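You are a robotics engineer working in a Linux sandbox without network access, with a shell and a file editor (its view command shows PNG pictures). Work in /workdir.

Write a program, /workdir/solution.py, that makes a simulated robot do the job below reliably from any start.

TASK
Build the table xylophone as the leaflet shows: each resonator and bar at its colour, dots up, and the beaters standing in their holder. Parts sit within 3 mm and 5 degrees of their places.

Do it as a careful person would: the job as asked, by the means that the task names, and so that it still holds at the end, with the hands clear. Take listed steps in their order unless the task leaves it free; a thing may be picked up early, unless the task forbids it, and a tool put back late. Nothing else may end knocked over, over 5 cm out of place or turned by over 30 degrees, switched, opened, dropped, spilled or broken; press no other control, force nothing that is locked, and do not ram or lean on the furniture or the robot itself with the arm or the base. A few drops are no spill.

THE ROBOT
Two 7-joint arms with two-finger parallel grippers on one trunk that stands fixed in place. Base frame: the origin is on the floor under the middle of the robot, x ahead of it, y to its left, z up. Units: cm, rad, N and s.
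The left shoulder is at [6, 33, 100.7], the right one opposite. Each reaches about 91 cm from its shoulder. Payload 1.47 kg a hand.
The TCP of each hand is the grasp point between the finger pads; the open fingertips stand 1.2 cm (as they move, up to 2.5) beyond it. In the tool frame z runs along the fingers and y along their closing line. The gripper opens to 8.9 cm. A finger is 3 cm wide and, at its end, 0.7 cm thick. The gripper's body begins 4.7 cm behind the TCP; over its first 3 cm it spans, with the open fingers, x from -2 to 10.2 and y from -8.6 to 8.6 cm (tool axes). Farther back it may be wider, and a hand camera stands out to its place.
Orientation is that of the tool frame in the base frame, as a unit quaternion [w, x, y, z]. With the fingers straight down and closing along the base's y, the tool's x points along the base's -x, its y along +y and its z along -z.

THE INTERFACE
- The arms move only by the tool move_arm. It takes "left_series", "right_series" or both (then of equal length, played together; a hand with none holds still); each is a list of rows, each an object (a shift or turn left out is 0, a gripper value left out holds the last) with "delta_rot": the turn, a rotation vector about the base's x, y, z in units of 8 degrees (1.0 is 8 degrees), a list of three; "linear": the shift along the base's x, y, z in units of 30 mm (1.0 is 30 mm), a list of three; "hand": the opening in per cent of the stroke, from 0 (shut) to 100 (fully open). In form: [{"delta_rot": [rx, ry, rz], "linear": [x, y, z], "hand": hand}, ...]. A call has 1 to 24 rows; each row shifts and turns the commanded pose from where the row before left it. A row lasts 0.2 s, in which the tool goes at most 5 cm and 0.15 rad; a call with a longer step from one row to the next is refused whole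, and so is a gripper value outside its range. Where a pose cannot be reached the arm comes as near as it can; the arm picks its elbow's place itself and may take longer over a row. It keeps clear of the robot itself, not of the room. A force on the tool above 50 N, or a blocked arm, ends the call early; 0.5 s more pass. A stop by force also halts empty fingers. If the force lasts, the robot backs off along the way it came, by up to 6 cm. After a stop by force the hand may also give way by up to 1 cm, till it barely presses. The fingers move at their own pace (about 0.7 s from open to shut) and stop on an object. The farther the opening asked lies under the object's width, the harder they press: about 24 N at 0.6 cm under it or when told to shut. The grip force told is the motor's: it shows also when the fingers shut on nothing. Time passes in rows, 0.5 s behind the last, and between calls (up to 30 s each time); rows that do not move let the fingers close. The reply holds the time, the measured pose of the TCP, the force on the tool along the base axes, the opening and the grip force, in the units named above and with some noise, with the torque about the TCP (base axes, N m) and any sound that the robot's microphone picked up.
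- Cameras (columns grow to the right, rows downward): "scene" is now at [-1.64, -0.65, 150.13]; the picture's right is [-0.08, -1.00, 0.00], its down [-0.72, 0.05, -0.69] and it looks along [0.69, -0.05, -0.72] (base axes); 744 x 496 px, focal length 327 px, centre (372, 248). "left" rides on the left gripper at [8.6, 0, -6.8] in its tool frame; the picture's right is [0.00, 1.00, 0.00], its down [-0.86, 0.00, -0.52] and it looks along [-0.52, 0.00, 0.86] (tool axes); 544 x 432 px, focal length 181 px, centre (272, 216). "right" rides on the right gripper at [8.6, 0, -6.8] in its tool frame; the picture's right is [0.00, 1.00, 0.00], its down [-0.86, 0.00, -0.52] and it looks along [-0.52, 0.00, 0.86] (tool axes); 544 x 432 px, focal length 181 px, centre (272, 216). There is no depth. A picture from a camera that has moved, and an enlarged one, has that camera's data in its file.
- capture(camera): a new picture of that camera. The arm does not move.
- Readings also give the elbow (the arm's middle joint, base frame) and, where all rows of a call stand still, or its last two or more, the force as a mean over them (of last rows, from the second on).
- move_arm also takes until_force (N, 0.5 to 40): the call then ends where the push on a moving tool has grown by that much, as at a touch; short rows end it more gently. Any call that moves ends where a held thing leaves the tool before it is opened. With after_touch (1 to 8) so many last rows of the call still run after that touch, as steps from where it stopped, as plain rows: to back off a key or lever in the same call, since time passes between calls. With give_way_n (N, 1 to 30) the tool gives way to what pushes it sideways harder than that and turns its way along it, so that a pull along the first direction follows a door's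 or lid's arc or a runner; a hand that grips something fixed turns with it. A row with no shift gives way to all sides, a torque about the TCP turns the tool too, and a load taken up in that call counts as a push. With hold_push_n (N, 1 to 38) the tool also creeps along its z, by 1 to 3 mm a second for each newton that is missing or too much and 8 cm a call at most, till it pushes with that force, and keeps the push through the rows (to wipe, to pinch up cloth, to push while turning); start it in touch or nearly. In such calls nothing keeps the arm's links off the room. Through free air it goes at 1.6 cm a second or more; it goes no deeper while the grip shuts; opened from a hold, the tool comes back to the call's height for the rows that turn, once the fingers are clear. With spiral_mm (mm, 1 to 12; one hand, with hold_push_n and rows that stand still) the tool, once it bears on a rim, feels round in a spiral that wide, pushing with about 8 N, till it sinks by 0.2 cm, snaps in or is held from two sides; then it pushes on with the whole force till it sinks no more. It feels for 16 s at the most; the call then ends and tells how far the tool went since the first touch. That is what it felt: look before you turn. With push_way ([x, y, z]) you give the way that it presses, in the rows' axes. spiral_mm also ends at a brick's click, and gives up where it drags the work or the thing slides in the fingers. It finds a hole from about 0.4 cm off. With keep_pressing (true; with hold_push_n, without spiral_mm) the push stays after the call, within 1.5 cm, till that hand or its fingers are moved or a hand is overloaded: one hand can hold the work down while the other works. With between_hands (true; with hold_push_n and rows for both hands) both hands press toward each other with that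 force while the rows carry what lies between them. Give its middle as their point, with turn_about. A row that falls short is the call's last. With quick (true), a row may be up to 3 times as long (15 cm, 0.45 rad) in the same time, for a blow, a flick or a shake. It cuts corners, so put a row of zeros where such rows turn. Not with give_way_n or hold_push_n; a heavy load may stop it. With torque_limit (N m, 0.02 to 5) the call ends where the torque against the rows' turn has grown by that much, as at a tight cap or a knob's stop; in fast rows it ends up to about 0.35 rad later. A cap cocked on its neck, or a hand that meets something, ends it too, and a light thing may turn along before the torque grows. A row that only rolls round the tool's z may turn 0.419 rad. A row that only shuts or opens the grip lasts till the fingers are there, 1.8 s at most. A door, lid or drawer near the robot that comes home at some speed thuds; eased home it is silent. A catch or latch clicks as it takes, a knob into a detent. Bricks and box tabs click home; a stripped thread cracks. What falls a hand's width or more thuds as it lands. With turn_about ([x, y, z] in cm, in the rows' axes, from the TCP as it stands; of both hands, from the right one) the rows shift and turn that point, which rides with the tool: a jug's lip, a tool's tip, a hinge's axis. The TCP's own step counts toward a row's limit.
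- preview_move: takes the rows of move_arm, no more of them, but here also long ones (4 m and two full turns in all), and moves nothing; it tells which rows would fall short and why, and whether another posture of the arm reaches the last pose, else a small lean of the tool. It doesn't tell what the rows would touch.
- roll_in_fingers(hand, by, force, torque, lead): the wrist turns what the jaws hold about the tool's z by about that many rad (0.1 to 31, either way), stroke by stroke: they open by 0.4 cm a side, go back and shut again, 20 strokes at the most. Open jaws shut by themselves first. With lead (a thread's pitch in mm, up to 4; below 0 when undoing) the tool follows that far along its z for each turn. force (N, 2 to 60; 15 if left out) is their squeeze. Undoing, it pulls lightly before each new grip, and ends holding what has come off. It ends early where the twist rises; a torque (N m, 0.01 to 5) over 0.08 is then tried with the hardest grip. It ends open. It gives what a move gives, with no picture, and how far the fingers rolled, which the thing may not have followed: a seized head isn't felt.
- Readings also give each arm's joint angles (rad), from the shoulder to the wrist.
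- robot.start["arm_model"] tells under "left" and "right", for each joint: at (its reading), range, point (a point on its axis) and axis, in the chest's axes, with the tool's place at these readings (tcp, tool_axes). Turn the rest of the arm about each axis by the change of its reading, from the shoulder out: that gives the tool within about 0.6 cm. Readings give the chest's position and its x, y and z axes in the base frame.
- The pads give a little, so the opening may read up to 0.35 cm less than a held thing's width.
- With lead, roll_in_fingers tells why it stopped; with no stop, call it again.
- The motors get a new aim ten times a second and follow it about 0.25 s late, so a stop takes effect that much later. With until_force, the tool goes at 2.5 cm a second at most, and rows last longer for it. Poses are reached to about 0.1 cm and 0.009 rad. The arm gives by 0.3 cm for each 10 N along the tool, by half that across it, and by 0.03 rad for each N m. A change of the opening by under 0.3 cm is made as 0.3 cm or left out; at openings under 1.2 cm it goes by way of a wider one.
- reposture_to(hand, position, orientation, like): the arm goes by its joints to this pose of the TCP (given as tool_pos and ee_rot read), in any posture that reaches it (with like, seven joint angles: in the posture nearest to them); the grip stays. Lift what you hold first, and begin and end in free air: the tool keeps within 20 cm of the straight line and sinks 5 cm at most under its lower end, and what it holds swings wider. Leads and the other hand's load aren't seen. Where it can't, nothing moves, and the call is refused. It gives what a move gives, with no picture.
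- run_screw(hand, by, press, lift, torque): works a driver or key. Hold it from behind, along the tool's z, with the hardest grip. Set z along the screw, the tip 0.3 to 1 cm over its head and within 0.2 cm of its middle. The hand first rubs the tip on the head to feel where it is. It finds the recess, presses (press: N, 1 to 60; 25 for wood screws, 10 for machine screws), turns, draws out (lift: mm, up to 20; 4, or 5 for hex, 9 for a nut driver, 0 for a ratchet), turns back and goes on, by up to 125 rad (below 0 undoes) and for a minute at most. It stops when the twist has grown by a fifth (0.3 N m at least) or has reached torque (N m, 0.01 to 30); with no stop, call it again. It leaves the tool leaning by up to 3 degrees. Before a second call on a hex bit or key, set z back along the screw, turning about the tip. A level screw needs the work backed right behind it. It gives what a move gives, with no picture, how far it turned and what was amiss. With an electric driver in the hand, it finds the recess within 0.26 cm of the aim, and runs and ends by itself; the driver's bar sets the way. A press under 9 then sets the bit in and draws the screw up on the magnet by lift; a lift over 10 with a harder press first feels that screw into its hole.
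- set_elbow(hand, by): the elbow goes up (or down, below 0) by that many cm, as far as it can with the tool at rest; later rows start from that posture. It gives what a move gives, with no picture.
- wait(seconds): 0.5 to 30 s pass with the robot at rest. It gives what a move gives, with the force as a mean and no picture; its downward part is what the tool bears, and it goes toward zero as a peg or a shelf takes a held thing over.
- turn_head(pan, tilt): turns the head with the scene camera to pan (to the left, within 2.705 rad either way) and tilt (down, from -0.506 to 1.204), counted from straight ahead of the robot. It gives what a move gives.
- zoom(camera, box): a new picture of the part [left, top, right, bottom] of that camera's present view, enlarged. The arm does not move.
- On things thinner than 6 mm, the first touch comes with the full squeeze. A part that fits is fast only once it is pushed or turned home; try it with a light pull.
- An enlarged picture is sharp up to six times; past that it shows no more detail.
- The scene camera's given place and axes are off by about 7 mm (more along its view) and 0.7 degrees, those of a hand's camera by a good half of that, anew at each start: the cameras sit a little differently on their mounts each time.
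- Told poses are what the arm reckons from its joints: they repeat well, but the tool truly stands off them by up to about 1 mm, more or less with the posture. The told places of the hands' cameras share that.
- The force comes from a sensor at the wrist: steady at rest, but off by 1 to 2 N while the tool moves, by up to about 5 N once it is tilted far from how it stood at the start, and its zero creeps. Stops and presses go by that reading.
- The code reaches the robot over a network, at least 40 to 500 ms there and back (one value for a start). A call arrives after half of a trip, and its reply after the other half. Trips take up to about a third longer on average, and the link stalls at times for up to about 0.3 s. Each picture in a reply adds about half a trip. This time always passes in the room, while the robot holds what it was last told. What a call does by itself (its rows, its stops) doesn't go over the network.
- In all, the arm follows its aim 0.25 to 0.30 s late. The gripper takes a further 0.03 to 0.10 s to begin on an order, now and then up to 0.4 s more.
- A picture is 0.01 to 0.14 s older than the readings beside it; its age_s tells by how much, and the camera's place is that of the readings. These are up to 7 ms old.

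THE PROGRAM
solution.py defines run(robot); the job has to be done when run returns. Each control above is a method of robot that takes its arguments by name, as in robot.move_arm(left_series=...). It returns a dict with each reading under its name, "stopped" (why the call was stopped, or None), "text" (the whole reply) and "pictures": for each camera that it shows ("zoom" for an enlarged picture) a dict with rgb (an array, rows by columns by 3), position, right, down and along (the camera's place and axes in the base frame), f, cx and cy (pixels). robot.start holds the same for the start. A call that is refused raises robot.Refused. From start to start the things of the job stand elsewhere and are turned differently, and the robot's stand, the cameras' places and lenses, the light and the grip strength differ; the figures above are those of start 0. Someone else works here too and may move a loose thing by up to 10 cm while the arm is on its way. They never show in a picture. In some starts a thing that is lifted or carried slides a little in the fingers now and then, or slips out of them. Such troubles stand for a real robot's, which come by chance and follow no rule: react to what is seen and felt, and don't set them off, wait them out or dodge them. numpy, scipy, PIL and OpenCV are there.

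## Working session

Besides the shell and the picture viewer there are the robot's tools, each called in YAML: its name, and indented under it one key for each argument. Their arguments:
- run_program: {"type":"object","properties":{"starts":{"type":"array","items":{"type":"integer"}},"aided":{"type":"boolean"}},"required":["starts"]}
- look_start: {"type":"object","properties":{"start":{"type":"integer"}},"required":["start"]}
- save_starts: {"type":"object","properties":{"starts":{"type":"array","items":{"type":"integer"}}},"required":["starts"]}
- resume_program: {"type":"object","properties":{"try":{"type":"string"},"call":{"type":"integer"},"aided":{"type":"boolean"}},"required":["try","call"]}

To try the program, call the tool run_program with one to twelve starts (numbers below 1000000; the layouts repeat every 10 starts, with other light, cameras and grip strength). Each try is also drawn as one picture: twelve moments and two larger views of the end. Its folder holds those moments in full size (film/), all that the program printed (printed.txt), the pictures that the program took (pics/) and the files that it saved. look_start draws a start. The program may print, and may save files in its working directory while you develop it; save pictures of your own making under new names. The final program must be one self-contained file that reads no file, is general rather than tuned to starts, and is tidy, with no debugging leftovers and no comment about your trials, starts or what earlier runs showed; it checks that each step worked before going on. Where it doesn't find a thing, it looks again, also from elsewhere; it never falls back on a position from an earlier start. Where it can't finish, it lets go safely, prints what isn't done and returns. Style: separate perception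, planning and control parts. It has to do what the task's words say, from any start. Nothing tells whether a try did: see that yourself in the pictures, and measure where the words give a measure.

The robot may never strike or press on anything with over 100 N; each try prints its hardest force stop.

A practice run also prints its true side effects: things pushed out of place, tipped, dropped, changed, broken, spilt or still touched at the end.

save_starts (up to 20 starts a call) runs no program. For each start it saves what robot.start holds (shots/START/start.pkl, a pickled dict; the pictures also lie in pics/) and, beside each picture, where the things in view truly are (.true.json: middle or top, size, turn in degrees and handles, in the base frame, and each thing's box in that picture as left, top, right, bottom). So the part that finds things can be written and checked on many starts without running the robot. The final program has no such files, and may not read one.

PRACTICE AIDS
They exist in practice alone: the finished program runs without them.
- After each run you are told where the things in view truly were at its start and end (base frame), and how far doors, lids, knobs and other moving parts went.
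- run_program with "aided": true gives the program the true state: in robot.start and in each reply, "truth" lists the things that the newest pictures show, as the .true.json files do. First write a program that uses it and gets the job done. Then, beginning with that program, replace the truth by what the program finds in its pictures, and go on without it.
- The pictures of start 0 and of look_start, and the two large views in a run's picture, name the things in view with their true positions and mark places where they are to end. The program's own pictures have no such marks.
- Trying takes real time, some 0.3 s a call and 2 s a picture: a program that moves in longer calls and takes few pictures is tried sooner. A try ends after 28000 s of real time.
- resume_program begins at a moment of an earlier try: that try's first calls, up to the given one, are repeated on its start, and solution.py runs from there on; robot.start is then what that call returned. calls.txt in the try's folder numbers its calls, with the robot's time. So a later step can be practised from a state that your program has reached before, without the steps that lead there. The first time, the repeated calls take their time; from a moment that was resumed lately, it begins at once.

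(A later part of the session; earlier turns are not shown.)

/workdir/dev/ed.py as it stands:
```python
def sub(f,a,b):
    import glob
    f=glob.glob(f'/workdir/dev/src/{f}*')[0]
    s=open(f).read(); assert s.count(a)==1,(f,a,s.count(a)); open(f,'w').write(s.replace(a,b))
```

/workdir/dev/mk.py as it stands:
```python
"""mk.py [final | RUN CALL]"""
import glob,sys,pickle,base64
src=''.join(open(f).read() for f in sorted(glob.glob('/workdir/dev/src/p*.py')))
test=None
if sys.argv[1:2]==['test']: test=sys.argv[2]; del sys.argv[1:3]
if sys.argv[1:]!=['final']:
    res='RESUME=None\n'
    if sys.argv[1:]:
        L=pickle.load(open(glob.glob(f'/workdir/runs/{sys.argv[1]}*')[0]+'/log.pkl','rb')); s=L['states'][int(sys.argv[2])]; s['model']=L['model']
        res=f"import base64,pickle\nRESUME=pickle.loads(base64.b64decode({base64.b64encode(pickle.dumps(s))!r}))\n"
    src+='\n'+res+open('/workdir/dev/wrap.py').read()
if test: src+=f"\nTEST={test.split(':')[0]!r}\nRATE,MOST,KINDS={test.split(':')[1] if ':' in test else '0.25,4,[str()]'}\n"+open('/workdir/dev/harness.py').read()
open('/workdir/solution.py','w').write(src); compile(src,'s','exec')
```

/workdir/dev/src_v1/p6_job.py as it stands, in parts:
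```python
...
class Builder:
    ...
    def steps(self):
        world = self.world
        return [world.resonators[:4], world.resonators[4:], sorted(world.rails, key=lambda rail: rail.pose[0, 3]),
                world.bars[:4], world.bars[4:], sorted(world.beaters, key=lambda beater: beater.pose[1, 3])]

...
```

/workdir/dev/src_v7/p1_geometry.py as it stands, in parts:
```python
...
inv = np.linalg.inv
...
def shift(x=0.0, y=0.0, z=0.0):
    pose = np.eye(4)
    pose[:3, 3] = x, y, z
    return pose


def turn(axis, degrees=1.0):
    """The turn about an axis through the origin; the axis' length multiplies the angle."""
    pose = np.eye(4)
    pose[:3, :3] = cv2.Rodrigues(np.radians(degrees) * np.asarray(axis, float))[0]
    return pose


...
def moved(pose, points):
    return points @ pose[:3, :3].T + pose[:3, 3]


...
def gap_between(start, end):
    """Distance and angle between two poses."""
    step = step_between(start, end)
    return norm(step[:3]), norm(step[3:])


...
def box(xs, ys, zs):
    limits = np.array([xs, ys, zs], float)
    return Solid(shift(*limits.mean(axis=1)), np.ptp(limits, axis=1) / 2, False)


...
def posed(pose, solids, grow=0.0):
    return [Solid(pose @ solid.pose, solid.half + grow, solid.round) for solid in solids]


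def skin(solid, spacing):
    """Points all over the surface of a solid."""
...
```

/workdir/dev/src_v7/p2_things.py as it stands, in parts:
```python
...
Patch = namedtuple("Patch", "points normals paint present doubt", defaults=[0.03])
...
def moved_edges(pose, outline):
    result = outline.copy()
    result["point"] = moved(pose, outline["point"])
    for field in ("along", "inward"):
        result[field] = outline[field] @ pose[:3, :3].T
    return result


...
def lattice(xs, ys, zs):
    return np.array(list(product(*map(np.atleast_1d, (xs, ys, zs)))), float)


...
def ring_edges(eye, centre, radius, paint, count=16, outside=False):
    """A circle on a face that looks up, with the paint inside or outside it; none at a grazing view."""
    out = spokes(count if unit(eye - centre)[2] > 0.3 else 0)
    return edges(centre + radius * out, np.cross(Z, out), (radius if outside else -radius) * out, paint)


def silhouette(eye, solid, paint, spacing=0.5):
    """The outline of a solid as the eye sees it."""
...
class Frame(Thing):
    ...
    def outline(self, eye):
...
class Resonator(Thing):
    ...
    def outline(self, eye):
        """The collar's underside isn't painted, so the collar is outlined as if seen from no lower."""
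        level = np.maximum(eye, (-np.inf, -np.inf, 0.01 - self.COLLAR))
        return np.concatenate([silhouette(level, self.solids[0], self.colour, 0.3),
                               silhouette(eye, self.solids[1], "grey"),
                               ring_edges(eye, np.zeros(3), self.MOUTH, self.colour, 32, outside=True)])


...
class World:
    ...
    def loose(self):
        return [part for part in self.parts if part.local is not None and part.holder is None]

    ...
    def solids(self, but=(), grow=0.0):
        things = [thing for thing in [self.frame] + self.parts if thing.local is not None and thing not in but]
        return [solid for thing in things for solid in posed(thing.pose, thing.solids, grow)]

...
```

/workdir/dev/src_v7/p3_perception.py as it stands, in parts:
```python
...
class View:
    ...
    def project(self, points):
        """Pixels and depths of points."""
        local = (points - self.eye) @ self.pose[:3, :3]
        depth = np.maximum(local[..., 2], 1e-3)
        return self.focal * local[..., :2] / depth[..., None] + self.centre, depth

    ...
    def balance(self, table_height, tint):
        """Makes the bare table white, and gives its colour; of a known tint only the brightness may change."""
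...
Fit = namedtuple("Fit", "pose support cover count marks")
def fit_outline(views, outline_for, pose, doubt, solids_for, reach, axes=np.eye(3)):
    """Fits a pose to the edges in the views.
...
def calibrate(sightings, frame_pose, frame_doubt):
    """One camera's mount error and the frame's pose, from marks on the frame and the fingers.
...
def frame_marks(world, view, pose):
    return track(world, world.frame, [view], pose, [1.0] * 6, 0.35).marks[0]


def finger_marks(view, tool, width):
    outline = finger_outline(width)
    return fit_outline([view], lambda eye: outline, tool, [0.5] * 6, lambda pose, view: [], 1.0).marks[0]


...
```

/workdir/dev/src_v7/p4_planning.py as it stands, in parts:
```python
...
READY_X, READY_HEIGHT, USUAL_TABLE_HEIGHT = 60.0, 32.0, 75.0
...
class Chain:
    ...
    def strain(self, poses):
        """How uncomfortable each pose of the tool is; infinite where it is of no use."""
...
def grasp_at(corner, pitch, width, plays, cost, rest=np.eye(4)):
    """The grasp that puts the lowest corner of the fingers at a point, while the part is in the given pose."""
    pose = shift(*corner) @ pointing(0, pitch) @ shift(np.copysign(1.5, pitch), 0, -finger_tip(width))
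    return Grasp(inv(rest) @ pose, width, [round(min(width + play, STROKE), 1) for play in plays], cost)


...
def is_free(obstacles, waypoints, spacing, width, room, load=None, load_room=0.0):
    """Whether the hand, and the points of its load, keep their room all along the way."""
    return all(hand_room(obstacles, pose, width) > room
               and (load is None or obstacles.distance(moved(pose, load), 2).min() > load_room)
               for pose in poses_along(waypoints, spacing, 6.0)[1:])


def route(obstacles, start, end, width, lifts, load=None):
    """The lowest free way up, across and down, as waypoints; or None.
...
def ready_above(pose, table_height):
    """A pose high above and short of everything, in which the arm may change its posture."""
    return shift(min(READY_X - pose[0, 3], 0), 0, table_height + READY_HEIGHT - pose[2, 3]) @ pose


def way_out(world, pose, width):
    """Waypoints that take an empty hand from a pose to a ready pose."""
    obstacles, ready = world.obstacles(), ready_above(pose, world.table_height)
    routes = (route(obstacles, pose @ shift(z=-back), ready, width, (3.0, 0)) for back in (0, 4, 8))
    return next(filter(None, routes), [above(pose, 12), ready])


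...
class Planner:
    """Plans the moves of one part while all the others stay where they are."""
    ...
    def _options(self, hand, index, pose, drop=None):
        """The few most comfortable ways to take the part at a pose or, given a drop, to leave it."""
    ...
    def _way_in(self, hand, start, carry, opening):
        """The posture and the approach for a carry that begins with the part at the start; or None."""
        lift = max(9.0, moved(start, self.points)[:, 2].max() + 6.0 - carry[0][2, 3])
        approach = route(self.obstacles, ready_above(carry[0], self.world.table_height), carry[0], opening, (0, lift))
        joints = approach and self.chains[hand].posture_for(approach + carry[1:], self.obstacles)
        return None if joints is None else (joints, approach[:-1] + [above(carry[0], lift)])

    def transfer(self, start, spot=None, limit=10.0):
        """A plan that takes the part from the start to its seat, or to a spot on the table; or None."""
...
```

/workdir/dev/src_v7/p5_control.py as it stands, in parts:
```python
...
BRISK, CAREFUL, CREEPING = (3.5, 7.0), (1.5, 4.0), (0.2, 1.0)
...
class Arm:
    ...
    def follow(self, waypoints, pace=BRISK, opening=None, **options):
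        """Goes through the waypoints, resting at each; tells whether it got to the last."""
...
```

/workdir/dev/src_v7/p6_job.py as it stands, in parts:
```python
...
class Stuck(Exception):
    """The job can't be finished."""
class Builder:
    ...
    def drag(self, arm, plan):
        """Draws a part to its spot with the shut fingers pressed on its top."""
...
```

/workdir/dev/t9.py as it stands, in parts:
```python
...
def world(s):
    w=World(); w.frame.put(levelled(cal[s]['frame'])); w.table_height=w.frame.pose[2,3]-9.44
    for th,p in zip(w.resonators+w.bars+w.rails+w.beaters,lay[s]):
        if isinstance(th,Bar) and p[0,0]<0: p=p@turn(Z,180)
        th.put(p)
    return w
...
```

View /workdir/runs/027_start45/film.png

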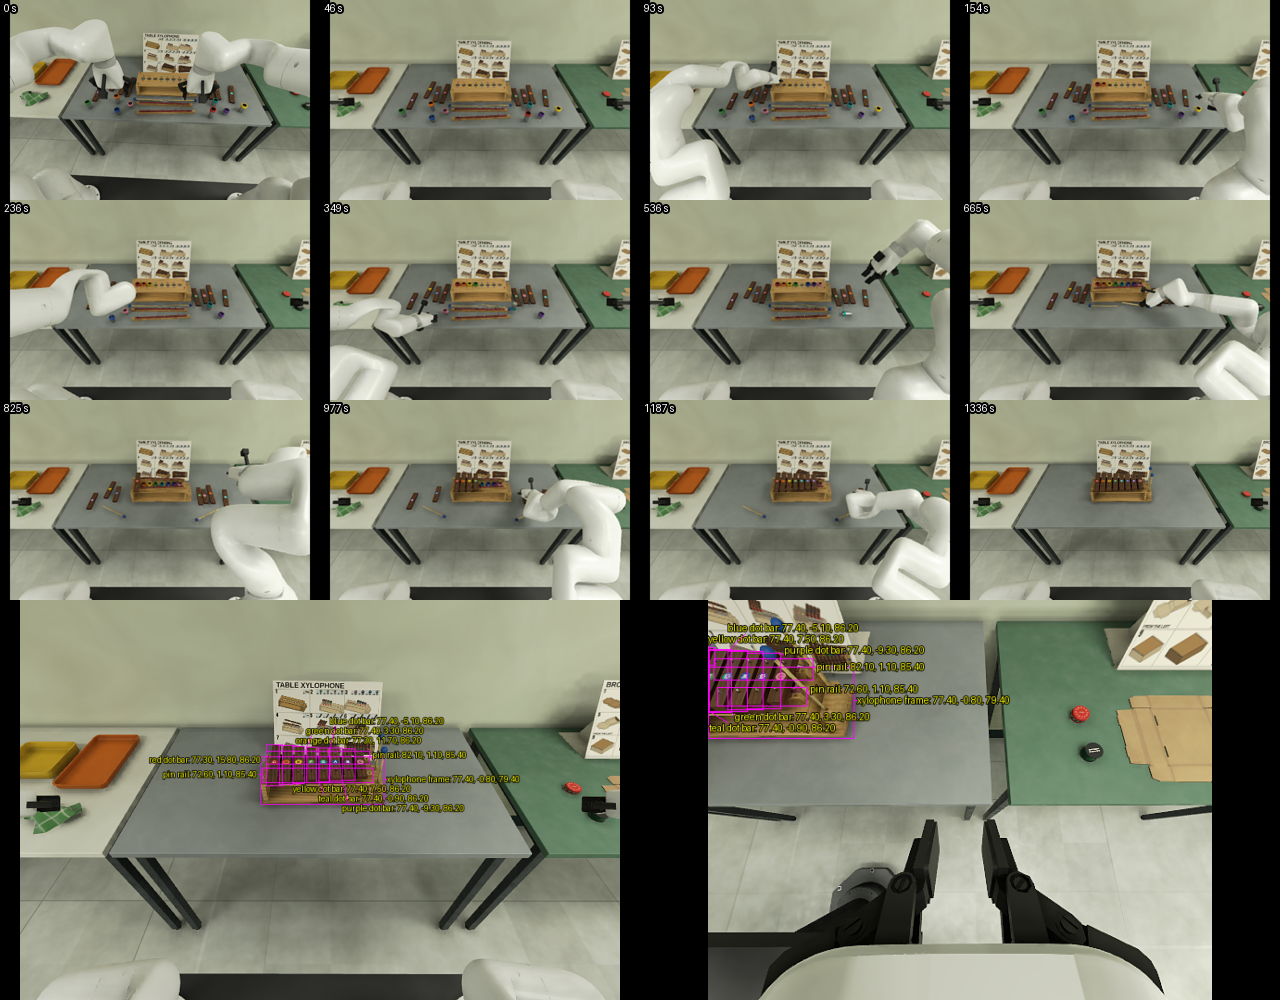

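```bash
cd /workdir/dev; PYTHONPATH=. python3 - <<'E'
from ed import sub
sub('p2','''        self.solids = [box((-self.HALF_WIDTH, self.HALF_WIDTH), (-self.HALF_LENGTH, self.HALF_LENGTH), (0, self.WOOD)),''','''        self.solids = [box((-self.HALF_WIDTH, self.HALF_WIDTH), (-self.HALF_LENGTH, self.HALF_LENGTH), (0, self.WOOD)),''')
sub('p2','''        self.patches += [Patch(lattice(side * self.HALF_WIDTH, ys * 1.4, 0.8), side * X, "wood", True) for side in (-1, 1)]''','''        self.patches += [Patch(lattice(side * self.HALF_WIDTH, ys * 1.4, 0.8), side * X, "wood", True)
                         for side in (-1, 1)]''')
sub('p2','''        self.patches += [Patch(lattice(xs, side * self.HALF_WIDTH, -0.7), side * Y, "rosewood", True) for side in (-1, 1)]''','''        self.patches += [Patch(lattice(xs, side * self.HALF_WIDTH, -0.7), side * Y, "rosewood", True)
                         for side in (-1, 1)]''')
sub('p2','''turn(X, 180), shift(z=self.HALF_WIDTH) @ turn(X, 90), shift(z=half) @ turn(Y, 90)]''','''turn(X, 180),
                      shift(z=self.HALF_WIDTH) @ turn(X, 90), shift(z=half) @ turn(Y, 90)]''')
sub('p2','''        found = [silhouette(eye, self.solids[0], "rosewood", 0.3), ring_edges(''','''        found = [silhouette(eye, self.solids[0], "rosewood", 0.3),
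                 ring_edges(''')
sub('p2','''            local = shift(side * (x_red + x_pink) / 2) @ turn(Z, -side * np.degrees(np.arctan2(x_red - x_pink, y_red - y_pink)))''','''            splay = np.degrees(np.arctan2(x_red - x_pink, y_red - y_pink))
            local = shift(side * (x_red + x_pink) / 2) @ turn(Z, -side * splay)''')
sub('p3','''    along, inward = (100 * (view.project(world["point"] + 0.01 * world[field])[0] - pixels) for field in ("along", "inward"))''','''    along, inward = (100 * (view.project(world["point"] + 0.01 * world[field])[0] - pixels)
                     for field in ("along", "inward"))''')
sub('p3','''    return Fit(pose, count / max(sum(m.sought for m in marks), 1), count / max(sum(m.plain for m in marks), 1), count, marks)''','''    sought, plain = sum(m.sought for m in marks), sum(m.plain for m in marks)
    return Fit(pose, count / max(sought, 1), count / max(plain, 1), count, marks)''')
sub('p3','''        return np.concatenate([moved_edges(local, member.outline(moved(inv(local), eye))) for member, local in members.items()])

    return fit_outline(views, outline_for, pose, doubt, lambda at, view: others + posed(at, own) + view.blockers, reach, axes)''','''        return np.concatenate([moved_edges(local, member.outline(moved(inv(local), eye)))
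                               for member, local in members.items()])

    def solids_for(at, view):
        return others + posed(at, own) + view.blockers

    return fit_outline(views, outline_for, pose, doubt, solids_for, reach, axes)''')
sub('p3','''turn(Y, tilt * doubt[4]) for x, z, tilt in''','''turn(Y, tilt * doubt[4])
                  for x, z, tilt in''')
sub('p4','''        cost = (np.exp(-margin / 0.25) + np.exp(-bend / 0.2) + 0.5 * np.exp(-room / 1.5) + 2 * steps.max() + 0.03 * steps.sum()
''','''        cost = (np.exp(-margin / 0.25) + np.exp(-bend / 0.2) + 0.5 * np.exp(-room / 1.5)
                + 2 * steps.max() + 0.03 * steps.sum()
''')
sub('p4','''    return [grasp_at((x, pins * part.PIN_SPACING, z), pitch, part.PIN_SPACING + 2 * part.PIN, (1.6, 0.8), cost + 2 * abs(pins), rest)''','''    width = part.PIN_SPACING + 2 * part.PIN
    return [grasp_at((x, pins * part.PIN_SPACING, z), pitch, width, (1.6, 0.8), cost + 2 * abs(pins), rest)''')
sub('p4','''        return np.array([[grasp.cost + min([option.cost for option in self._options(hand, index, self.part.pose)] + [np.inf])
                          for index, grasp in enumerate(self.grasps)] for hand in HANDS])''','''        def least(hand, index):
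            return min((option.cost for option in self._options(hand, index, self.part.pose)), default=np.inf)

        return np.array([[grasp.cost + least(hand, index) for index, grasp in enumerate(self.grasps)] for hand in HANDS])''')
sub('p4','''                found += [(grasp.cost + pick.cost + place.cost + gap_between(pick.pose, place.pose)[1] / 300, hand, grasp, pick, place)
                          for place in self._options(hand, index, goal, drop)]''','''                for place in self._options(hand, index, goal, drop):
                    swing = gap_between(pick.pose, place.pose)[1]
                    found.append((grasp.cost + pick.cost + place.cost + swing / 300, hand, grasp, pick, place))''')
sub('p4','''            carry = route(self.obstacles, pick.pose, place.pose, grasp.width, (2.0, entry + 1.5), moved(inv(grasp.pose), self.points))''','''            load = moved(inv(grasp.pose), self.points)
            carry = route(self.obstacles, pick.pose, place.pose, grasp.width, (2.0, entry + 1.5), load)''')
sub('p4','''        plans = (self.transfer(start, spot) for bound, spot in sorted(ranked, key=lambda option: option[0])[:10] if bound < np.inf)''','''        ranked.sort(key=lambda option: option[0])
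        plans = (self.transfer(start, spot) for bound, spot in ranked[:10] if bound < np.inf)''')
sub('p4','''            options = [(self.chains[hand].strain(stroke).sum(), hand, list(stroke)) for hand in HANDS for stroke in strokes]''','''            options = [(self.chains[hand].strain(stroke).sum(), hand, list(stroke))
                       for hand in HANDS for stroke in strokes]''')
sub('p4','''                if cost < np.inf and is_free(self.obstacles, stroke, 1.2, 0, 0) and (way_in := self._way_in(hand, part.pose, stroke, 0)):''','''                clear = cost < np.inf and is_free(self.obstacles, stroke, 1.2, 0, 0)
                if clear and (way_in := self._way_in(hand, part.pose, stroke, 0)):''')
sub('p4','''        if sum(plan.dragged for plan in failed if plan.part is part) < 3 and (plan := Planner(world, chains, part).drag(area)):''','''        failed_drags = sum(plan.dragged for plan in failed if plan.part is part)
        if failed_drags < 3 and (plan := Planner(world, chains, part).drag(area)):''')
sub('p5','''        self.tints.setdefault(camera, view.balance(self.world.table_height or USUAL_TABLE_HEIGHT, self.tints.get(camera)))''','''        tint = view.balance(self.world.table_height or USUAL_TABLE_HEIGHT, self.tints.get(camera))
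        self.tints.setdefault(camera, tint)''')
sub('p6','''        pose = arm.pose
        if not arm.parked and self.world.table_height and gap_between(pose, ready_above(pose, self.world.table_height))[0] > 3:
            if not arm.follow(way_out(self.world, pose, arm.width)):
                arm.follow([ready_above(arm.pose, self.world.table_height)], CAREFUL)''','''        pose, height = arm.pose, self.world.table_height
        if not arm.parked and height and gap_between(pose, ready_above(pose, height))[0] > 3:
            if not arm.follow(way_out(self.world, pose, arm.width)):
                arm.follow([ready_above(arm.pose, height)], CAREFUL)''')
sub('p6','''            sightings += [(frame_marks(world, view, frame.pose), None), (finger_marks(view, arm.pose, arm.width), arm.pose)]''','''            sightings.append((frame_marks(world, view, frame.pose), None))
            sightings.append((finger_marks(view, arm.pose, arm.width), arm.pose))''')
sub('p6','''        self.cameras.mounts["scene"], _ = calibrate([(frame_marks(world, view, world.frame.pose), None)], known, [1e-3] * 6)''','''        marks = frame_marks(world, view, world.frame.pose)
        self.cameras.mounts["scene"], _ = calibrate([(marks, None)], known, [1e-3] * 6)''')
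sub('p6','''        """The same for a beater, from a close-up. A stick that grazes the rim swings towards the hand, hence the lead."""''','''        """The same for a beater, from a close-up, with a lead: a stick that grazes the rim swings towards the hand."""''')
sub('p6','''        raise Stuck("no way was found for the " + " and the ".join(part.name for part in step if part not in world.seated))''','''        left_over = [part.name for part in step if part not in world.seated]
        raise Stuck("no way was found for the " + " and the ".join(left_over))''')
sub('p6','''                corners = [moved(part.pose, skin(part.solids[0], 9))[:, :2] for part in [self.world.frame] + self.world.loose()]''','''                things = [self.world.frame] + self.world.loose()
                corners = [moved(thing.pose, skin(thing.solids[0], 9))[:, :2] for thing in things]''')
E
for f in src/p*.py; do awk -v f=$(basename $f) 'length>120{print substr(f,1,2)":"NR": "length": "$0}' $f; done
```

```text
p4:348: 121:         return np.array([[grasp.cost + least(hand, index) for index, grasp in enumerate(self.grasps)] for hand in HANDS])
```

```bash
cd /workdir/dev; PYTHONPATH=. python3 - <<'E'
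from ed import sub
sub('p4','''for index, grasp in enumerate(self.grasps)] for hand in HANDS])

    def _pairings''','''for index, grasp in enumerate(self.grasps)]
                         for hand in HANDS])

    def _pairings''')
E
export OMP_NUM_THREADS=1; python3 mk.py; timeout 500 python3 t9.py 0 0 10 13 2>&1 | tail -8; python3 mk.py
```

```text
  beater 1        r  c0.9/0.0 pick az40 p42 r0 o3.2 place az7 p46 r0 lift23 0.5s
  beater 2        r  c1.0/0.0 pick az60 p42 r0 o3.2 place az14 p46 r0 lift23 0.5s
13
 A  beater 1        l STAGE [ 59. -22.] c2.2/0.6 pick az-91 p52 r-0 o3.2 place az-80 p52 r0 lift9 1.7s
 A  beater 2        r STAGE [56.  5.] c1.2/0.0 pick az87 p42 r0 o3.2 place az60 p42 r0 lift2 1.7s
 A  beater 1        r STAGE [56. 16.] c2.0/0.0 pick az-80 p42 r0 o3.2 place az80 p42 r0 lift3 1.5s
  beater 1        r  c1.0/0.0 pick az80 p42 r0 o3.2 place az13 p46 r0 lift24 0.4s
  beater 2        r  c1.0/0.0 pick az60 p42 r0 o3.2 place az13 p46 r0 lift23 0.4s
```

run_program:
  starts: [50,51,52,53,54,55,56,57,58,59]

```text
start 50: the program ran to its end; ended at 878 s after 532 calls; force stops 0; side effects: none; picture: runs/028_start50/film.png
truly, at the start (base frame, cm): xylophone frame middle [81.9, 0.4, 79.4], turned -91.0 degrees; pin rail middle [53.0, -5.2, 76.0], turned -92.0 degrees; pin rail middle [60.4, 3.5, 76.0], turned -87.0 degrees; red resonator middle [58.8, -32.7, 78.1], turned 87.0 degrees; red dot bar middle [77.4, 26.3, 74.7], turned -92.0 degrees; orange resonator middle [55.8, 32.3, 77.6], turned 85.0 degrees; orange dot bar middle [73.3, -38.4, 74.7], turned -93.0 degrees; yellow resonator middle [56.7, -43.7, 77.2], turned 75.0 degrees; yellow dot bar middle [73.2, 39.3, 74.7], turned -90.0 degrees; green resonator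 middle [69.9, 52.3, 77.1], turned 105.0 degrees; green dot bar middle [73.6, -25.8, 74.7], turned -95.0 degrees; teal resonator middle [60.0, -24.1, 76.7], turned 120.0 degrees; teal dot bar middle [76.2, -46.1, 74.7], turned -104.0 degrees; blue resonator middle [60.6, 40.2, 76.4], turned 91.0 degrees; blue dot bar middle [72.4, 34.0, 74.7], turned -94.0 degrees; purple resonator middle [53.6, -32.7, 76.2], turned 93.0 degrees
truly, at the end (base frame, cm): xylophone frame middle [81.9, 0.4, 79.4], turned -91.0 degrees; pin rail middle [86.7, 2.2, 85.4], turned -94.0 degrees; pin rail middle [77.2, 2.3, 85.4], turned -88.0 degrees; red resonator middle [82.3, 17.0, 80.7], turned 112.0 degrees; red dot bar middle [82.1, 17.0, 86.2], turned -91.0 degrees; orange resonator middle [82.1, 12.7, 81.2], turned 86.0 degrees; orange dot bar middle [82.2, 12.8, 86.2], turned -91.0 degrees; yellow resonator middle [82.0, 8.6, 81.6], turned 111.0 degrees; yellow dot bar middle [82.1, 8.6, 86.2], turned -91.0 degrees; green resonator middle [82.0, 4.2, 81.7], turned 83.0 degrees; green dot bar middle [81.9, 4.5, 86.2], turned -91.0 degrees; teal resonator middle [81.9, 0.1, 82.1], turned 141.0 degrees; teal dot bar middle [81.9, 0.3, 86.2], turned -91.0 degrees; blue resonator middle [81.9, -4.0, 82.4], turned 54.0 degrees; blue dot bar middle [81.8, -3.9, 86.2], turned -91.0 degrees; purple dot bar middle [81.8, -8.1, 86.2], turned -91.0 degrees
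The xylophone is built.

start 51: the program ran to its end; ended at 994 s after 515 calls; force stops 0; side effects: none; picture: runs/028_start51/film.png
truly, at the start (base frame, cm): xylophone frame middle [82.3, 0.8, 79.4], turned -92.0 degrees; pin rail middle [54.9, 1.2, 76.0], turned -88.0 degrees; pin rail middle [59.8, -0.3, 76.0], turned -93.0 degrees; red resonator middle [59.1, -32.1, 78.1], turned 69.0 degrees; red dot bar middle [74.0, 26.7, 74.7], turned -91.0 degrees; orange resonator middle [55.2, 31.7, 77.6], turned 94.0 degrees; orange dot bar middle [74.2, -38.2, 74.7], turned -98.0 degrees; yellow resonator middle [53.8, -44.4, 77.2], turned 98.0 degrees; yellow dot bar middle [75.9, 38.4, 74.7], turned -96.0 degrees; green resonator middle [58.2, 46.2, 77.1], turned 126.0 degrees; green dot bar middle [79.3, -25.8, 74.7], turned -94.0 degrees; teal resonator middle [65.1, -26.8, 76.7], turned 73.0 degrees; teal dot bar middle [76.4, -49.0, 74.7], turned -63.0 degrees; blue resonator middle [62.1, 33.8, 76.4], turned 55.0 degrees; blue dot bar middle [76.1, 32.0, 74.7], turned -90.0 degrees; purple resonator middle [57.0, -38.5, 76.2], turned 109.0 degrees
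truly, at the end (base frame, cm): xylophone frame middle [82.3, 0.8, 79.4], turned -92.0 degrees; pin rail middle [87.1, 2.5, 85.4], turned -95.0 degrees; pin rail middle [77.6, 2.9, 85.4], turned -90.0 degrees; red resonator middle [83.0, 17.3, 80.7], turned 87.0 degrees; red dot bar middle [83.0, 17.4, 86.2], turned -93.0 degrees; orange resonator middle [82.8, 13.1, 81.2], turned 95.0 degrees; orange dot bar middle [82.7, 13.3, 86.2], turned -92.0 degrees; yellow resonator middle [82.7, 9.1, 81.6], turned 144.0 degrees; yellow dot bar middle [82.7, 9.1, 86.2], turned -92.0 degrees; green resonator middle [82.3, 4.7, 81.7], turned 103.0 degrees; green dot bar middle [82.4, 4.9, 86.2], turned -92.0 degrees; teal resonator middle [82.2, 0.6, 82.1], turned 91.0 degrees; teal dot bar middle [82.1, 0.7, 86.2], turned -92.0 degrees; blue resonator middle [82.0, -3.7, 82.4], turned 31.0 degrees; blue dot bar middle [82.0, -3.5, 86.2], turned -92.0 degrees; purple dot bar middle [81.8, -7.7, 86.2], turned -92.0 degrees
The xylophone is built.

start 52: the program ran to its end; ended at 836 s after 493 calls; force stops 0; side effects: none; picture: runs/028_start52/film.png
truly, at the start (base frame, cm): xylophone frame middle [77.9, 1.2, 79.4], turned -93.0 degrees; pin rail middle [51.8, -0.8, 76.0], turned -90.0 degrees; pin rail middle [60.6, 1.9, 76.0], turned -92.0 degrees; red resonator middle [57.0, -31.4, 78.1], turned 95.0 degrees; red dot bar middle [73.2, 27.0, 74.7], turned -91.0 degrees; orange resonator middle [54.1, 32.4, 77.6], turned 88.0 degrees; orange dot bar middle [74.2, -39.1, 74.7], turned -92.0 degrees; yellow resonator middle [55.2, -46.1, 77.2], turned 82.0 degrees; yellow dot bar middle [76.0, 38.5, 74.7], turned -86.0 degrees; green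 resonator middle [54.3, 46.0, 77.1], turned 54.0 degrees; green dot bar middle [75.8, -26.2, 74.7], turned -89.0 degrees; teal resonator middle [57.4, -19.9, 76.7], turned 94.0 degrees; teal dot bar middle [78.0, -49.0, 74.7], turned -121.0 degrees; blue resonator middle [60.9, 37.5, 76.4], turned 93.0 degrees; blue dot bar middle [76.7, 32.6, 74.7], turned -87.0 degrees; purple resonator middle [59.0, -38.6, 76.2], turned 76.0 degrees
truly, at the end (base frame, cm): xylophone frame middle [77.9, 1.2, 79.4], turned -93.0 degrees; pin rail middle [82.8, 2.7, 85.4], turned -96.0 degrees; pin rail middle [73.3, 3.3, 85.4], turned -90.0 degrees; red resonator middle [78.9, 17.7, 80.7], turned 116.0 degrees; red dot bar middle [78.9, 17.8, 86.2], turned -93.0 degrees; orange resonator middle [78.7, 13.3, 81.2], turned 71.0 degrees; orange dot bar middle [78.6, 13.6, 86.2], turned -93.0 degrees; yellow resonator middle [78.4, 9.3, 81.6], turned 123.0 degrees; yellow dot bar middle [78.4, 9.4, 86.2], turned -93.0 degrees; green resonator middle [78.1, 5.1, 81.7], turned 21.0 degrees; green dot bar middle [78.2, 5.2, 86.2], turned -93.0 degrees; teal resonator middle [77.9, 0.9, 82.1], turned 97.0 degrees; teal dot bar middle [77.9, 1.0, 86.2], turned -93.0 degrees; blue resonator middle [77.7, -3.4, 82.4], turned 54.0 degrees; blue dot bar middle [77.6, -3.2, 86.2], turned -93.0 degrees; purple dot bar middle [77.4, -7.3, 86.2], turned -93.0 degrees
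The xylophone is built.

start 53: the program ran to its end; ended at 904 s after 562 calls; force stops 0; side effects: none; picture: runs/028_start53/film.png
truly, at the start (base frame, cm): xylophone frame middle [78.9, -0.8, 79.4], turned -85.0 degrees; pin rail middle [56.2, 0.0, 76.0], turned -89.0 degrees; pin rail middle [60.4, 0.0, 76.0], turned -88.0 degrees; red resonator middle [57.8, -32.7, 78.1], turned 76.0 degrees; red dot bar middle [73.1, 26.6, 74.7], turned -94.0 degrees; orange resonator middle [67.0, 33.4, 77.6], turned 94.0 degrees; orange dot bar middle [77.6, -38.9, 74.7], turned -91.0 degrees; yellow resonator middle [60.1, -48.2, 77.2], turned 114.0 degrees; yellow dot bar middle [72.7, 38.3, 74.7], turned -90.0 degrees; green resonator middle [53.2, 36.8, 77.1], turned 102.0 degrees; green dot bar middle [75.0, -26.4, 74.7], turned -86.0 degrees; teal resonator middle [61.3, -26.3, 76.7], turned 101.0 degrees; teal dot bar middle [75.9, -45.0, 74.7], turned -96.0 degrees; blue resonator middle [57.7, 42.7, 76.4], turned 73.0 degrees; blue dot bar middle [83.5, 33.0, 74.7], turned -89.0 degrees; purple resonator middle [61.8, -39.7, 76.2], turned 61.0 degrees
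truly, at the end (base frame, cm): xylophone frame middle [78.9, -0.8, 79.4], turned -85.0 degrees; pin rail middle [74.0, 0.6, 85.4], turned -82.0 degrees; pin rail middle [83.5, 1.4, 85.4], turned -88.0 degrees; red resonator middle [77.5, 15.6, 80.7], turned 94.0 degrees; red dot bar middle [77.5, 15.8, 86.2], turned -85.0 degrees; orange resonator middle [77.8, 11.5, 81.2], turned 69.0 degrees; orange dot bar middle [77.9, 11.6, 86.2], turned -85.0 degrees; yellow resonator middle [78.3, 7.3, 81.6], turned 165.0 degrees; yellow dot bar middle [78.2, 7.4, 86.2], turned -85.0 degrees; green resonator middle [78.5, 3.2, 81.7], turned 74.0 degrees; green dot bar middle [78.5, 3.2, 86.2], turned -85.0 degrees; teal resonator middle [79.0, -1.0, 82.1], turned 128.0 degrees; teal dot bar middle [78.9, -1.0, 86.2], turned -85.0 degrees; blue resonator middle [79.2, -5.2, 82.4], turned 36.0 degrees; blue dot bar middle [79.2, -5.1, 86.2], turned -85.0 degrees; purple resonator middle [79.7, -9.5, 82.6], turned 91.0 degrees
Trying again: the right arm didn't get through: stopped in row 3 (right hand): the held thing left the tool; the commanded pose is now the measured one.
The xylophone is built.

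start 54: the program ran to its end; ended at 881 s after 522 calls; force stops 0; side effects: none; picture: runs/028_start54/film.png
truly, at the start (base frame, cm): xylophone frame middle [83.5, 0.1, 79.4], turned -91.0 degrees; pin rail middle [54.2, -10.5, 76.0], turned -89.0 degrees; pin rail middle [60.0, 0.9, 76.0], turned -87.0 degrees; red resonator middle [57.8, -32.8, 78.1], turned 89.0 degrees; red dot bar middle [75.1, 25.9, 74.7], turned -92.0 degrees; orange resonator middle [52.7, 26.6, 77.6], turned 96.0 degrees; orange dot bar middle [73.1, -39.0, 74.7], turned -87.0 degrees; yellow resonator middle [53.3, -45.1, 77.2], turned 85.0 degrees; yellow dot bar middle [79.2, 39.0, 74.7], turned -90.0 degrees; green resonator middle [53.0, 40.9, 77.1], turned 95.0 degrees; green dot bar middle [73.2, -26.6, 74.7], turned -93.0 degrees; teal resonator middle [59.6, -22.0, 76.7], turned 102.0 degrees; teal dot bar middle [70.7, -47.4, 74.7], turned -75.0 degrees; blue resonator middle [60.4, 33.9, 76.4], turned 74.0 degrees; blue dot bar middle [73.1, 31.4, 74.7], turned -92.0 degrees; purple resonator middle [58.7, -42.3, 76.2], turned 83.0 degrees
truly, at the end (base frame, cm): xylophone frame middle [83.5, 0.1, 79.4], turned -91.0 degrees; pin rail middle [78.7, 2.1, 85.4], turned -88.0 degrees; pin rail middle [88.3, 1.9, 85.4], turned -94.0 degrees; red resonator middle [83.8, 16.6, 80.7], turned 114.0 degrees; red dot bar middle [83.8, 16.8, 86.2], turned -92.0 degrees; orange resonator middle [83.8, 12.4, 81.2], turned 85.0 degrees; orange dot bar middle [83.7, 12.6, 86.2], turned -91.0 degrees; yellow resonator middle [83.5, 8.3, 81.6], turned 131.0 degrees; yellow dot bar middle [83.7, 8.4, 86.2], turned -91.0 degrees; green resonator middle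 [83.5, 4.2, 81.7], turned 67.0 degrees; green dot bar middle [83.5, 4.2, 86.2], turned -91.0 degrees; teal resonator middle [83.4, -0.1, 82.1], turned 101.0 degrees; teal dot bar middle [83.5, 0.0, 86.2], turned -91.0 degrees; blue resonator middle [83.4, -4.4, 82.4], turned 46.0 degrees; blue dot bar middle [83.4, -4.2, 86.2], turned -91.0 degrees; purple dot bar middle [83.2, -8.4, 86.2], turned -91.0 degrees
The xylophone is built.

start 55: the program ran to its end; ended at 1038 s after 512 calls; force stops 0; side effects: none; picture: runs/028_start55/film.png
truly, at the start (base frame, cm): xylophone frame middle [77.4, -0.8, 79.4], turned -90.0 degrees; pin rail middle [55.1, -0.6, 76.0], turned -87.0 degrees; pin rail middle [61.6, 0.5, 76.0], turned -90.0 degrees; red resonator middle [53.3, -28.4, 78.1], turned 100.0 degrees; red dot bar middle [78.0, 26.3, 74.7], turned -94.0 degrees; orange resonator middle [62.2, 31.6, 77.6], turned 84.0 degrees; orange dot bar middle [77.4, -37.1, 74.7], turned -91.0 degrees; yellow resonator middle [58.5, -48.9, 77.2], turned 89.0 degrees; yellow dot bar middle [82.0, 38.3, 74.7], turned -97.0 degrees; green resonator middle [57.0, 49.1, 77.1], turned 63.0 degrees; green dot bar middle [74.4, -25.9, 74.7], turned -88.0 degrees; teal resonator middle [63.0, -32.6, 76.7], turned 114.0 degrees; teal dot bar middle [73.4, -47.0, 74.7], turned -102.0 degrees; blue resonator middle [53.0, 29.6, 76.4], turned 85.0 degrees; blue dot bar middle [77.4, 32.0, 74.7], turned -90.0 degrees; purple resonator middle [56.0, -38.2, 76.2], turned 90.0 degrees
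truly, at the end (base frame, cm): xylophone frame middle [77.4, -0.8, 79.4], turned -90.0 degrees; pin rail middle [72.6, 1.1, 85.4], turned -87.0 degrees; pin rail middle [82.1, 1.1, 85.4], turned -92.0 degrees; red resonator middle [77.2, 15.8, 80.7], turned 123.0 degrees; red dot bar middle [77.1, 15.8, 86.2], turned -90.0 degrees; orange resonator middle [77.3, 11.5, 81.2], turned 81.0 degrees; orange dot bar middle [77.2, 11.7, 86.2], turned -90.0 degrees; yellow resonator middle [77.3, 7.4, 81.6], turned 138.0 degrees; yellow dot bar middle [77.2, 7.4, 86.2], turned -89.0 degrees; green resonator middle [77.3, 3.1, 81.7], turned 16.0 degrees; green dot bar middle [77.3, 3.3, 86.2], turned -90.0 degrees; teal resonator middle [77.3, -1.1, 82.1], turned 146.0 degrees; teal dot bar middle [77.3, -0.9, 86.2], turned -90.0 degrees; blue resonator middle [77.3, -5.3, 82.4], turned 76.0 degrees; blue dot bar middle [77.4, -5.1, 86.2], turned -89.0 degrees; purple resonator middle [77.4, -9.4, 82.6], turned 121.0 degrees
The xylophone is built.

start 56: the program ran to its end; ended at 838 s after 528 calls; force stops 0; side effects: none; picture: runs/028_start56/film.png
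truly, at the start (base frame, cm): xylophone frame middle [78.8, -0.6, 79.4], turned -88.0 degrees; pin rail middle [56.4, 2.7, 76.0], turned -89.0 degrees; pin rail middle [61.3, -0.2, 76.0], turned -91.0 degrees; red resonator middle [56.9, -31.1, 78.1], turned 91.0 degrees; red dot bar middle [75.8, 27.0, 74.7], turned -88.0 degrees; orange resonator middle [60.2, 31.4, 77.6], turned 93.0 degrees; orange dot bar middle [76.6, -38.7, 74.7], turned -90.0 degrees; yellow resonator middle [71.1, -53.0, 77.2], turned 75.0 degrees; yellow dot bar middle [75.8, 38.1, 74.7], turned -82.0 degrees; green resonator middle [58.8, 44.5, 77.1], turned 100.0 degrees; green dot bar middle [78.0, -26.4, 74.7], turned -93.0 degrees; teal resonator middle [56.2, -20.4, 76.7], turned 108.0 degrees; teal dot bar middle [77.8, -44.7, 74.7], turned -84.0 degrees; blue resonator middle [61.3, 39.1, 76.4], turned 85.0 degrees; blue dot bar middle [75.0, 32.1, 74.7], turned -90.0 degrees; purple resonator middle [65.1, -45.1, 76.2], turned 78.0 degrees
truly, at the end (base frame, cm): xylophone frame middle [78.8, -0.6, 79.4], turned -88.0 degrees; pin rail middle [83.5, 1.4, 85.4], turned -91.0 degrees; pin rail middle [74.0, 1.1, 85.4], turned -85.0 degrees; red resonator middle [78.3, 15.8, 80.7], turned 117.0 degrees; red dot bar middle [78.3, 15.9, 86.2], turned -88.0 degrees; orange resonator middle [78.5, 11.7, 81.2], turned 66.0 degrees; orange dot bar middle [78.4, 11.9, 86.2], turned -88.0 degrees; yellow resonator middle [78.6, 7.6, 81.6], turned 130.0 degrees; yellow dot bar middle [78.6, 7.7, 86.2], turned -88.0 degrees; green resonator middle [78.7, 3.3, 81.7], turned 64.0 degrees; green dot bar middle [78.6, 3.5, 86.2], turned -88.0 degrees; teal resonator middle [78.8, -0.8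, 82.1], turned 110.0 degrees; teal dot bar middle [78.7, -0.7, 86.2], turned -88.0 degrees; blue resonator middle [79.0, -5.1, 82.4], turned 55.0 degrees; blue dot bar middle [78.9, -4.9, 86.2], turned -88.0 degrees; purple resonator middle [79.1, -9.2, 82.6], turned 120.0 degrees
Trying again: the right arm didn't get through: stopped in row 3 (right hand): the held thing left the tool; the commanded pose is now the measured one.
The xylophone is built.

start 57: the program ran to its end; ended at 1461 s after 840 calls; force stops 0; side effects: none; picture: runs/028_start57/film.png
truly, at the start (base frame, cm): xylophone frame middle [78.7, 1.0, 79.4], turned -90.0 degrees; pin rail middle [52.2, -3.0, 76.0], turned -89.0 degrees; pin rail middle [58.3, -0.3, 76.0], turned -94.0 degrees; red resonator middle [58.2, -32.8, 78.1], turned 84.0 degrees; red dot bar middle [74.6, 26.3, 74.7], turned -92.0 degrees; orange resonator middle [55.6, 33.0, 77.6], turned 81.0 degrees; orange dot bar middle [77.3, -38.5, 74.7], turned -96.0 degrees; yellow resonator middle [54.7, -44.7, 77.2], turned 96.0 degrees; yellow dot bar middle [71.6, 38.4, 74.7], turned -99.0 degrees; green resonator middle [57.0, 45.4, 77.1], turned 65.0 degrees; green dot bar middle [73.2, -25.8, 74.7], turned -87.0 degrees; teal resonator middle [60.6, -25.0, 76.7], turned 83.0 degrees; teal dot bar middle [74.3, -49.0, 74.7], turned -82.0 degrees; blue resonator middle [58.1, 39.0, 76.4], turned 115.0 degrees; blue dot bar middle [75.0, 32.1, 74.7], turned -90.0 degrees; purple resonator middle [64.1, -39.4, 76.2], turned 87.0 degrees
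truly, at the end (base frame, cm): xylophone frame middle [78.7, 1.0, 79.4], turned -90.0 degrees; pin rail middle [83.4, 2.8, 85.4], turned -93.0 degrees; pin rail middle [73.9, 2.8, 85.4], turned -87.0 degrees; red resonator middle [78.7, 17.6, 80.7], turned 114.0 degrees; red dot bar middle [78.7, 17.6, 86.2], turned -90.0 degrees; orange resonator middle [78.8, 13.3, 81.2], turned 58.0 degrees; orange dot bar middle [78.8, 13.3, 86.2], turned -90.0 degrees; yellow resonator middle [78.7, 9.0, 81.6], turned 147.0 degrees; yellow dot bar middle [78.8, 9.2, 86.2], turned -90.0 degrees; green resonator middle [78.8, 5.0, 81.7], turned 32.0 degrees; green dot bar middle [78.6, 5.0, 86.2], turned -90.0 degrees; teal resonator middle [78.7, 0.7, 82.1], turned 81.0 degrees; teal dot bar middle [78.7, 0.8, 86.2], turned -90.0 degrees; blue resonator middle [78.7, -3.5, 82.4], turned 76.0 degrees; blue dot bar middle [78.7, -3.4, 86.2], turned -90.0 degrees; purple dot bar middle [78.5, -7.6, 86.2], turned -90.0 degrees
Trying again: the left arm didn't get through: stopped in row 8 (left hand): the held thing left the tool; the commanded pose is now the measured one.
Trying again: things aren't where they were.
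Trying again: things aren't where they were.
Trying again: things aren't where they were.
Trying again: things aren't where they were.
Trying again: things aren't where they were.
Trying again: things aren't where they were.
Trying again: things aren't where they were.
Trying again: things aren't where they were.
Trying again: things aren't where they were.
Trying again: the fingers didn't get the pin rail 2.
Trying again: things aren't where they were.
Trying again: things aren't where they were.
Trying again: the left arm didn't get through: stopped in row 1 (left hand): the held thing left the tool; the commanded pose is now the measured one.
The xylophone is built.

start 58: the program ran to its end; ended at 853 s after 523 calls; force stops 0; side effects: none; picture: runs/028_start58/film.png
truly, at the start (base frame, cm): xylophone frame middle [78.0, -1.1, 79.4], turned -89.0 degrees; pin rail middle [54.9, 1.4, 76.0], turned -92.0 degrees; pin rail middle [60.0, -0.5, 76.0], turned -91.0 degrees; red resonator middle [56.2, -31.4, 78.1], turned 79.0 degrees; red dot bar middle [73.1, 27.0, 74.7], turned -92.0 degrees; orange resonator middle [61.4, 33.0, 77.6], turned 81.0 degrees; orange dot bar middle [72.9, -37.9, 74.7], turned -96.0 degrees; yellow resonator middle [66.5, -44.3, 77.2], turned 70.0 degrees; yellow dot bar middle [75.1, 38.3, 74.7], turned -89.0 degrees; green resonator middle [55.0, 45.6, 77.1], turned 92.0 degrees; green dot bar middle [70.7, -26.6, 74.7], turned -88.0 degrees; teal resonator middle [53.4, -23.9, 76.7], turned 82.0 degrees; teal dot bar middle [82.1, -48.4, 74.7], turned -92.0 degrees; blue resonator middle [53.4, 34.7, 76.4], turned 102.0 degrees; blue dot bar middle [75.0, 32.1, 74.7], turned -90.0 degrees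; purple resonator middle [57.5, -43.2, 76.2], turned 113.0 degrees
truly, at the end (base frame, cm): xylophone frame middle [78.0, -1.1, 79.4], turned -89.0 degrees; pin rail middle [82.7, 0.9, 85.4], turned -92.0 degrees; pin rail middle [73.2, 0.7, 85.4], turned -86.0 degrees; red resonator middle [77.6, 15.4, 80.7], turned 102.0 degrees; red dot bar middle [77.6, 15.6, 86.2], turned -89.0 degrees; orange resonator middle [77.7, 11.2, 81.2], turned 50.0 degrees; orange dot bar middle [77.7, 11.4, 86.2], turned -89.0 degrees; yellow resonator middle [77.7, 7.2, 81.6], turned 114.0 degrees; yellow dot bar middle [77.8, 7.2, 86.2], turned -89.0 degrees; green resonator middle [77.9, 2.9, 81.7], turned 49.0 degrees; green dot bar middle [77.9, 3.0, 86.2], turned -89.0 degrees; teal dot bar middle [78.0, -1.2, 86.2], turned -88.0 degrees; blue dot bar middle [78.1, -5.4, 86.2], turned -89.0 degrees; purple resonator middle [78.1, -9.6, 82.6], turned 145.0 degrees; purple dot bar middle [78.1, -9.6, 86.2], turned -89.0 degrees; pink resonator middle [78.3, -14.0, 82.8], turned 58.0 degrees
The xylophone is built.

start 59: the program ran to its end; ended at 1164 s after 705 calls; force stops 0; side effects: none; picture: runs/028_start59/film.png
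truly, at the start (base frame, cm): xylophone frame middle [82.7, 0.5, 79.4], turned -80.0 degrees; pin rail middle [53.9, 0.5, 76.0], turned -83.0 degrees; pin rail middle [60.4, -3.9, 76.0], turned -91.0 degrees; red resonator middle [56.9, -31.4, 78.1], turned 105.0 degrees; red dot bar middle [75.0, 25.9, 74.7], turned -90.0 degrees; orange resonator middle [56.5, 33.0, 77.6], turned 82.0 degrees; orange dot bar middle [74.2, -38.6, 74.7], turned -85.0 degrees; yellow resonator middle [54.2, -44.8, 77.2], turned 79.0 degrees; yellow dot bar middle [76.0, 38.2, 74.7], turned -93.0 degrees; green resonator middle [63.0, 31.0, 77.1], turned 91.0 degrees; green dot bar middle [73.7, -26.1, 74.7], turned -84.0 degrees; teal resonator middle [54.5, -22.7, 76.7], turned 70.0 degrees; teal dot bar middle [73.6, -48.2, 74.7], turned -82.0 degrees; blue resonator middle [53.3, 39.3, 76.4], turned 93.0 degrees; blue dot bar middle [75.9, 32.0, 74.7], turned -86.0 degrees; purple resonator middle [53.5, -37.8, 76.2], turned 115.0 degrees
truly, at the end (base frame, cm): xylophone frame middle [82.7, 0.5, 79.4], turned -80.0 degrees; pin rail middle [87.1, 3.1, 85.4], turned -83.0 degrees; pin rail middle [77.7, 1.5, 85.4], turned -77.0 degrees; red resonator middle [79.9, 16.8, 80.7], turned 128.0 degrees; red dot bar middle [79.9, 16.9, 86.2], turned -80.0 degrees; orange resonator middle [80.6, 12.5, 81.2], turned 63.0 degrees; orange dot bar middle [80.5, 12.7, 86.2], turned -80.0 degrees; yellow dot bar middle [81.3, 8.6, 86.2], turned -80.0 degrees; green resonator middle [82.0, 4.3, 81.7], turned 67.0 degrees; green dot bar middle [81.9, 4.5, 86.2], turned -80.0 degrees; teal resonator middle [82.7, 0.1, 82.1], turned 72.0 degrees; teal dot bar middle [82.7, 0.4, 86.2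], turned -80.0 degrees; blue resonator middle [83.5, -4.0, 82.4], turned 64.0 degrees; blue dot bar middle [83.4, -3.8, 86.2], turned -80.0 degrees; purple resonator middle [84.1, -8.0, 82.6], turned 147.0 degrees; purple dot bar middle [84.0, -7.9, 86.2], turned -80.0 degrees
Trying again: the left arm didn't get through: stopped in row 5 (left hand): the held thing left the tool; the commanded pose is now the measured one.
Trying again: things aren't where they were.
Trying again: things aren't where they were.
Trying again: things aren't where they were.
Trying again: things aren't where they were.
Trying again: the left arm didn't get through: stopped in row 5 (left hand): the held thing left the tool; the commanded pose is now the measured one.
The xylophone is built.
```

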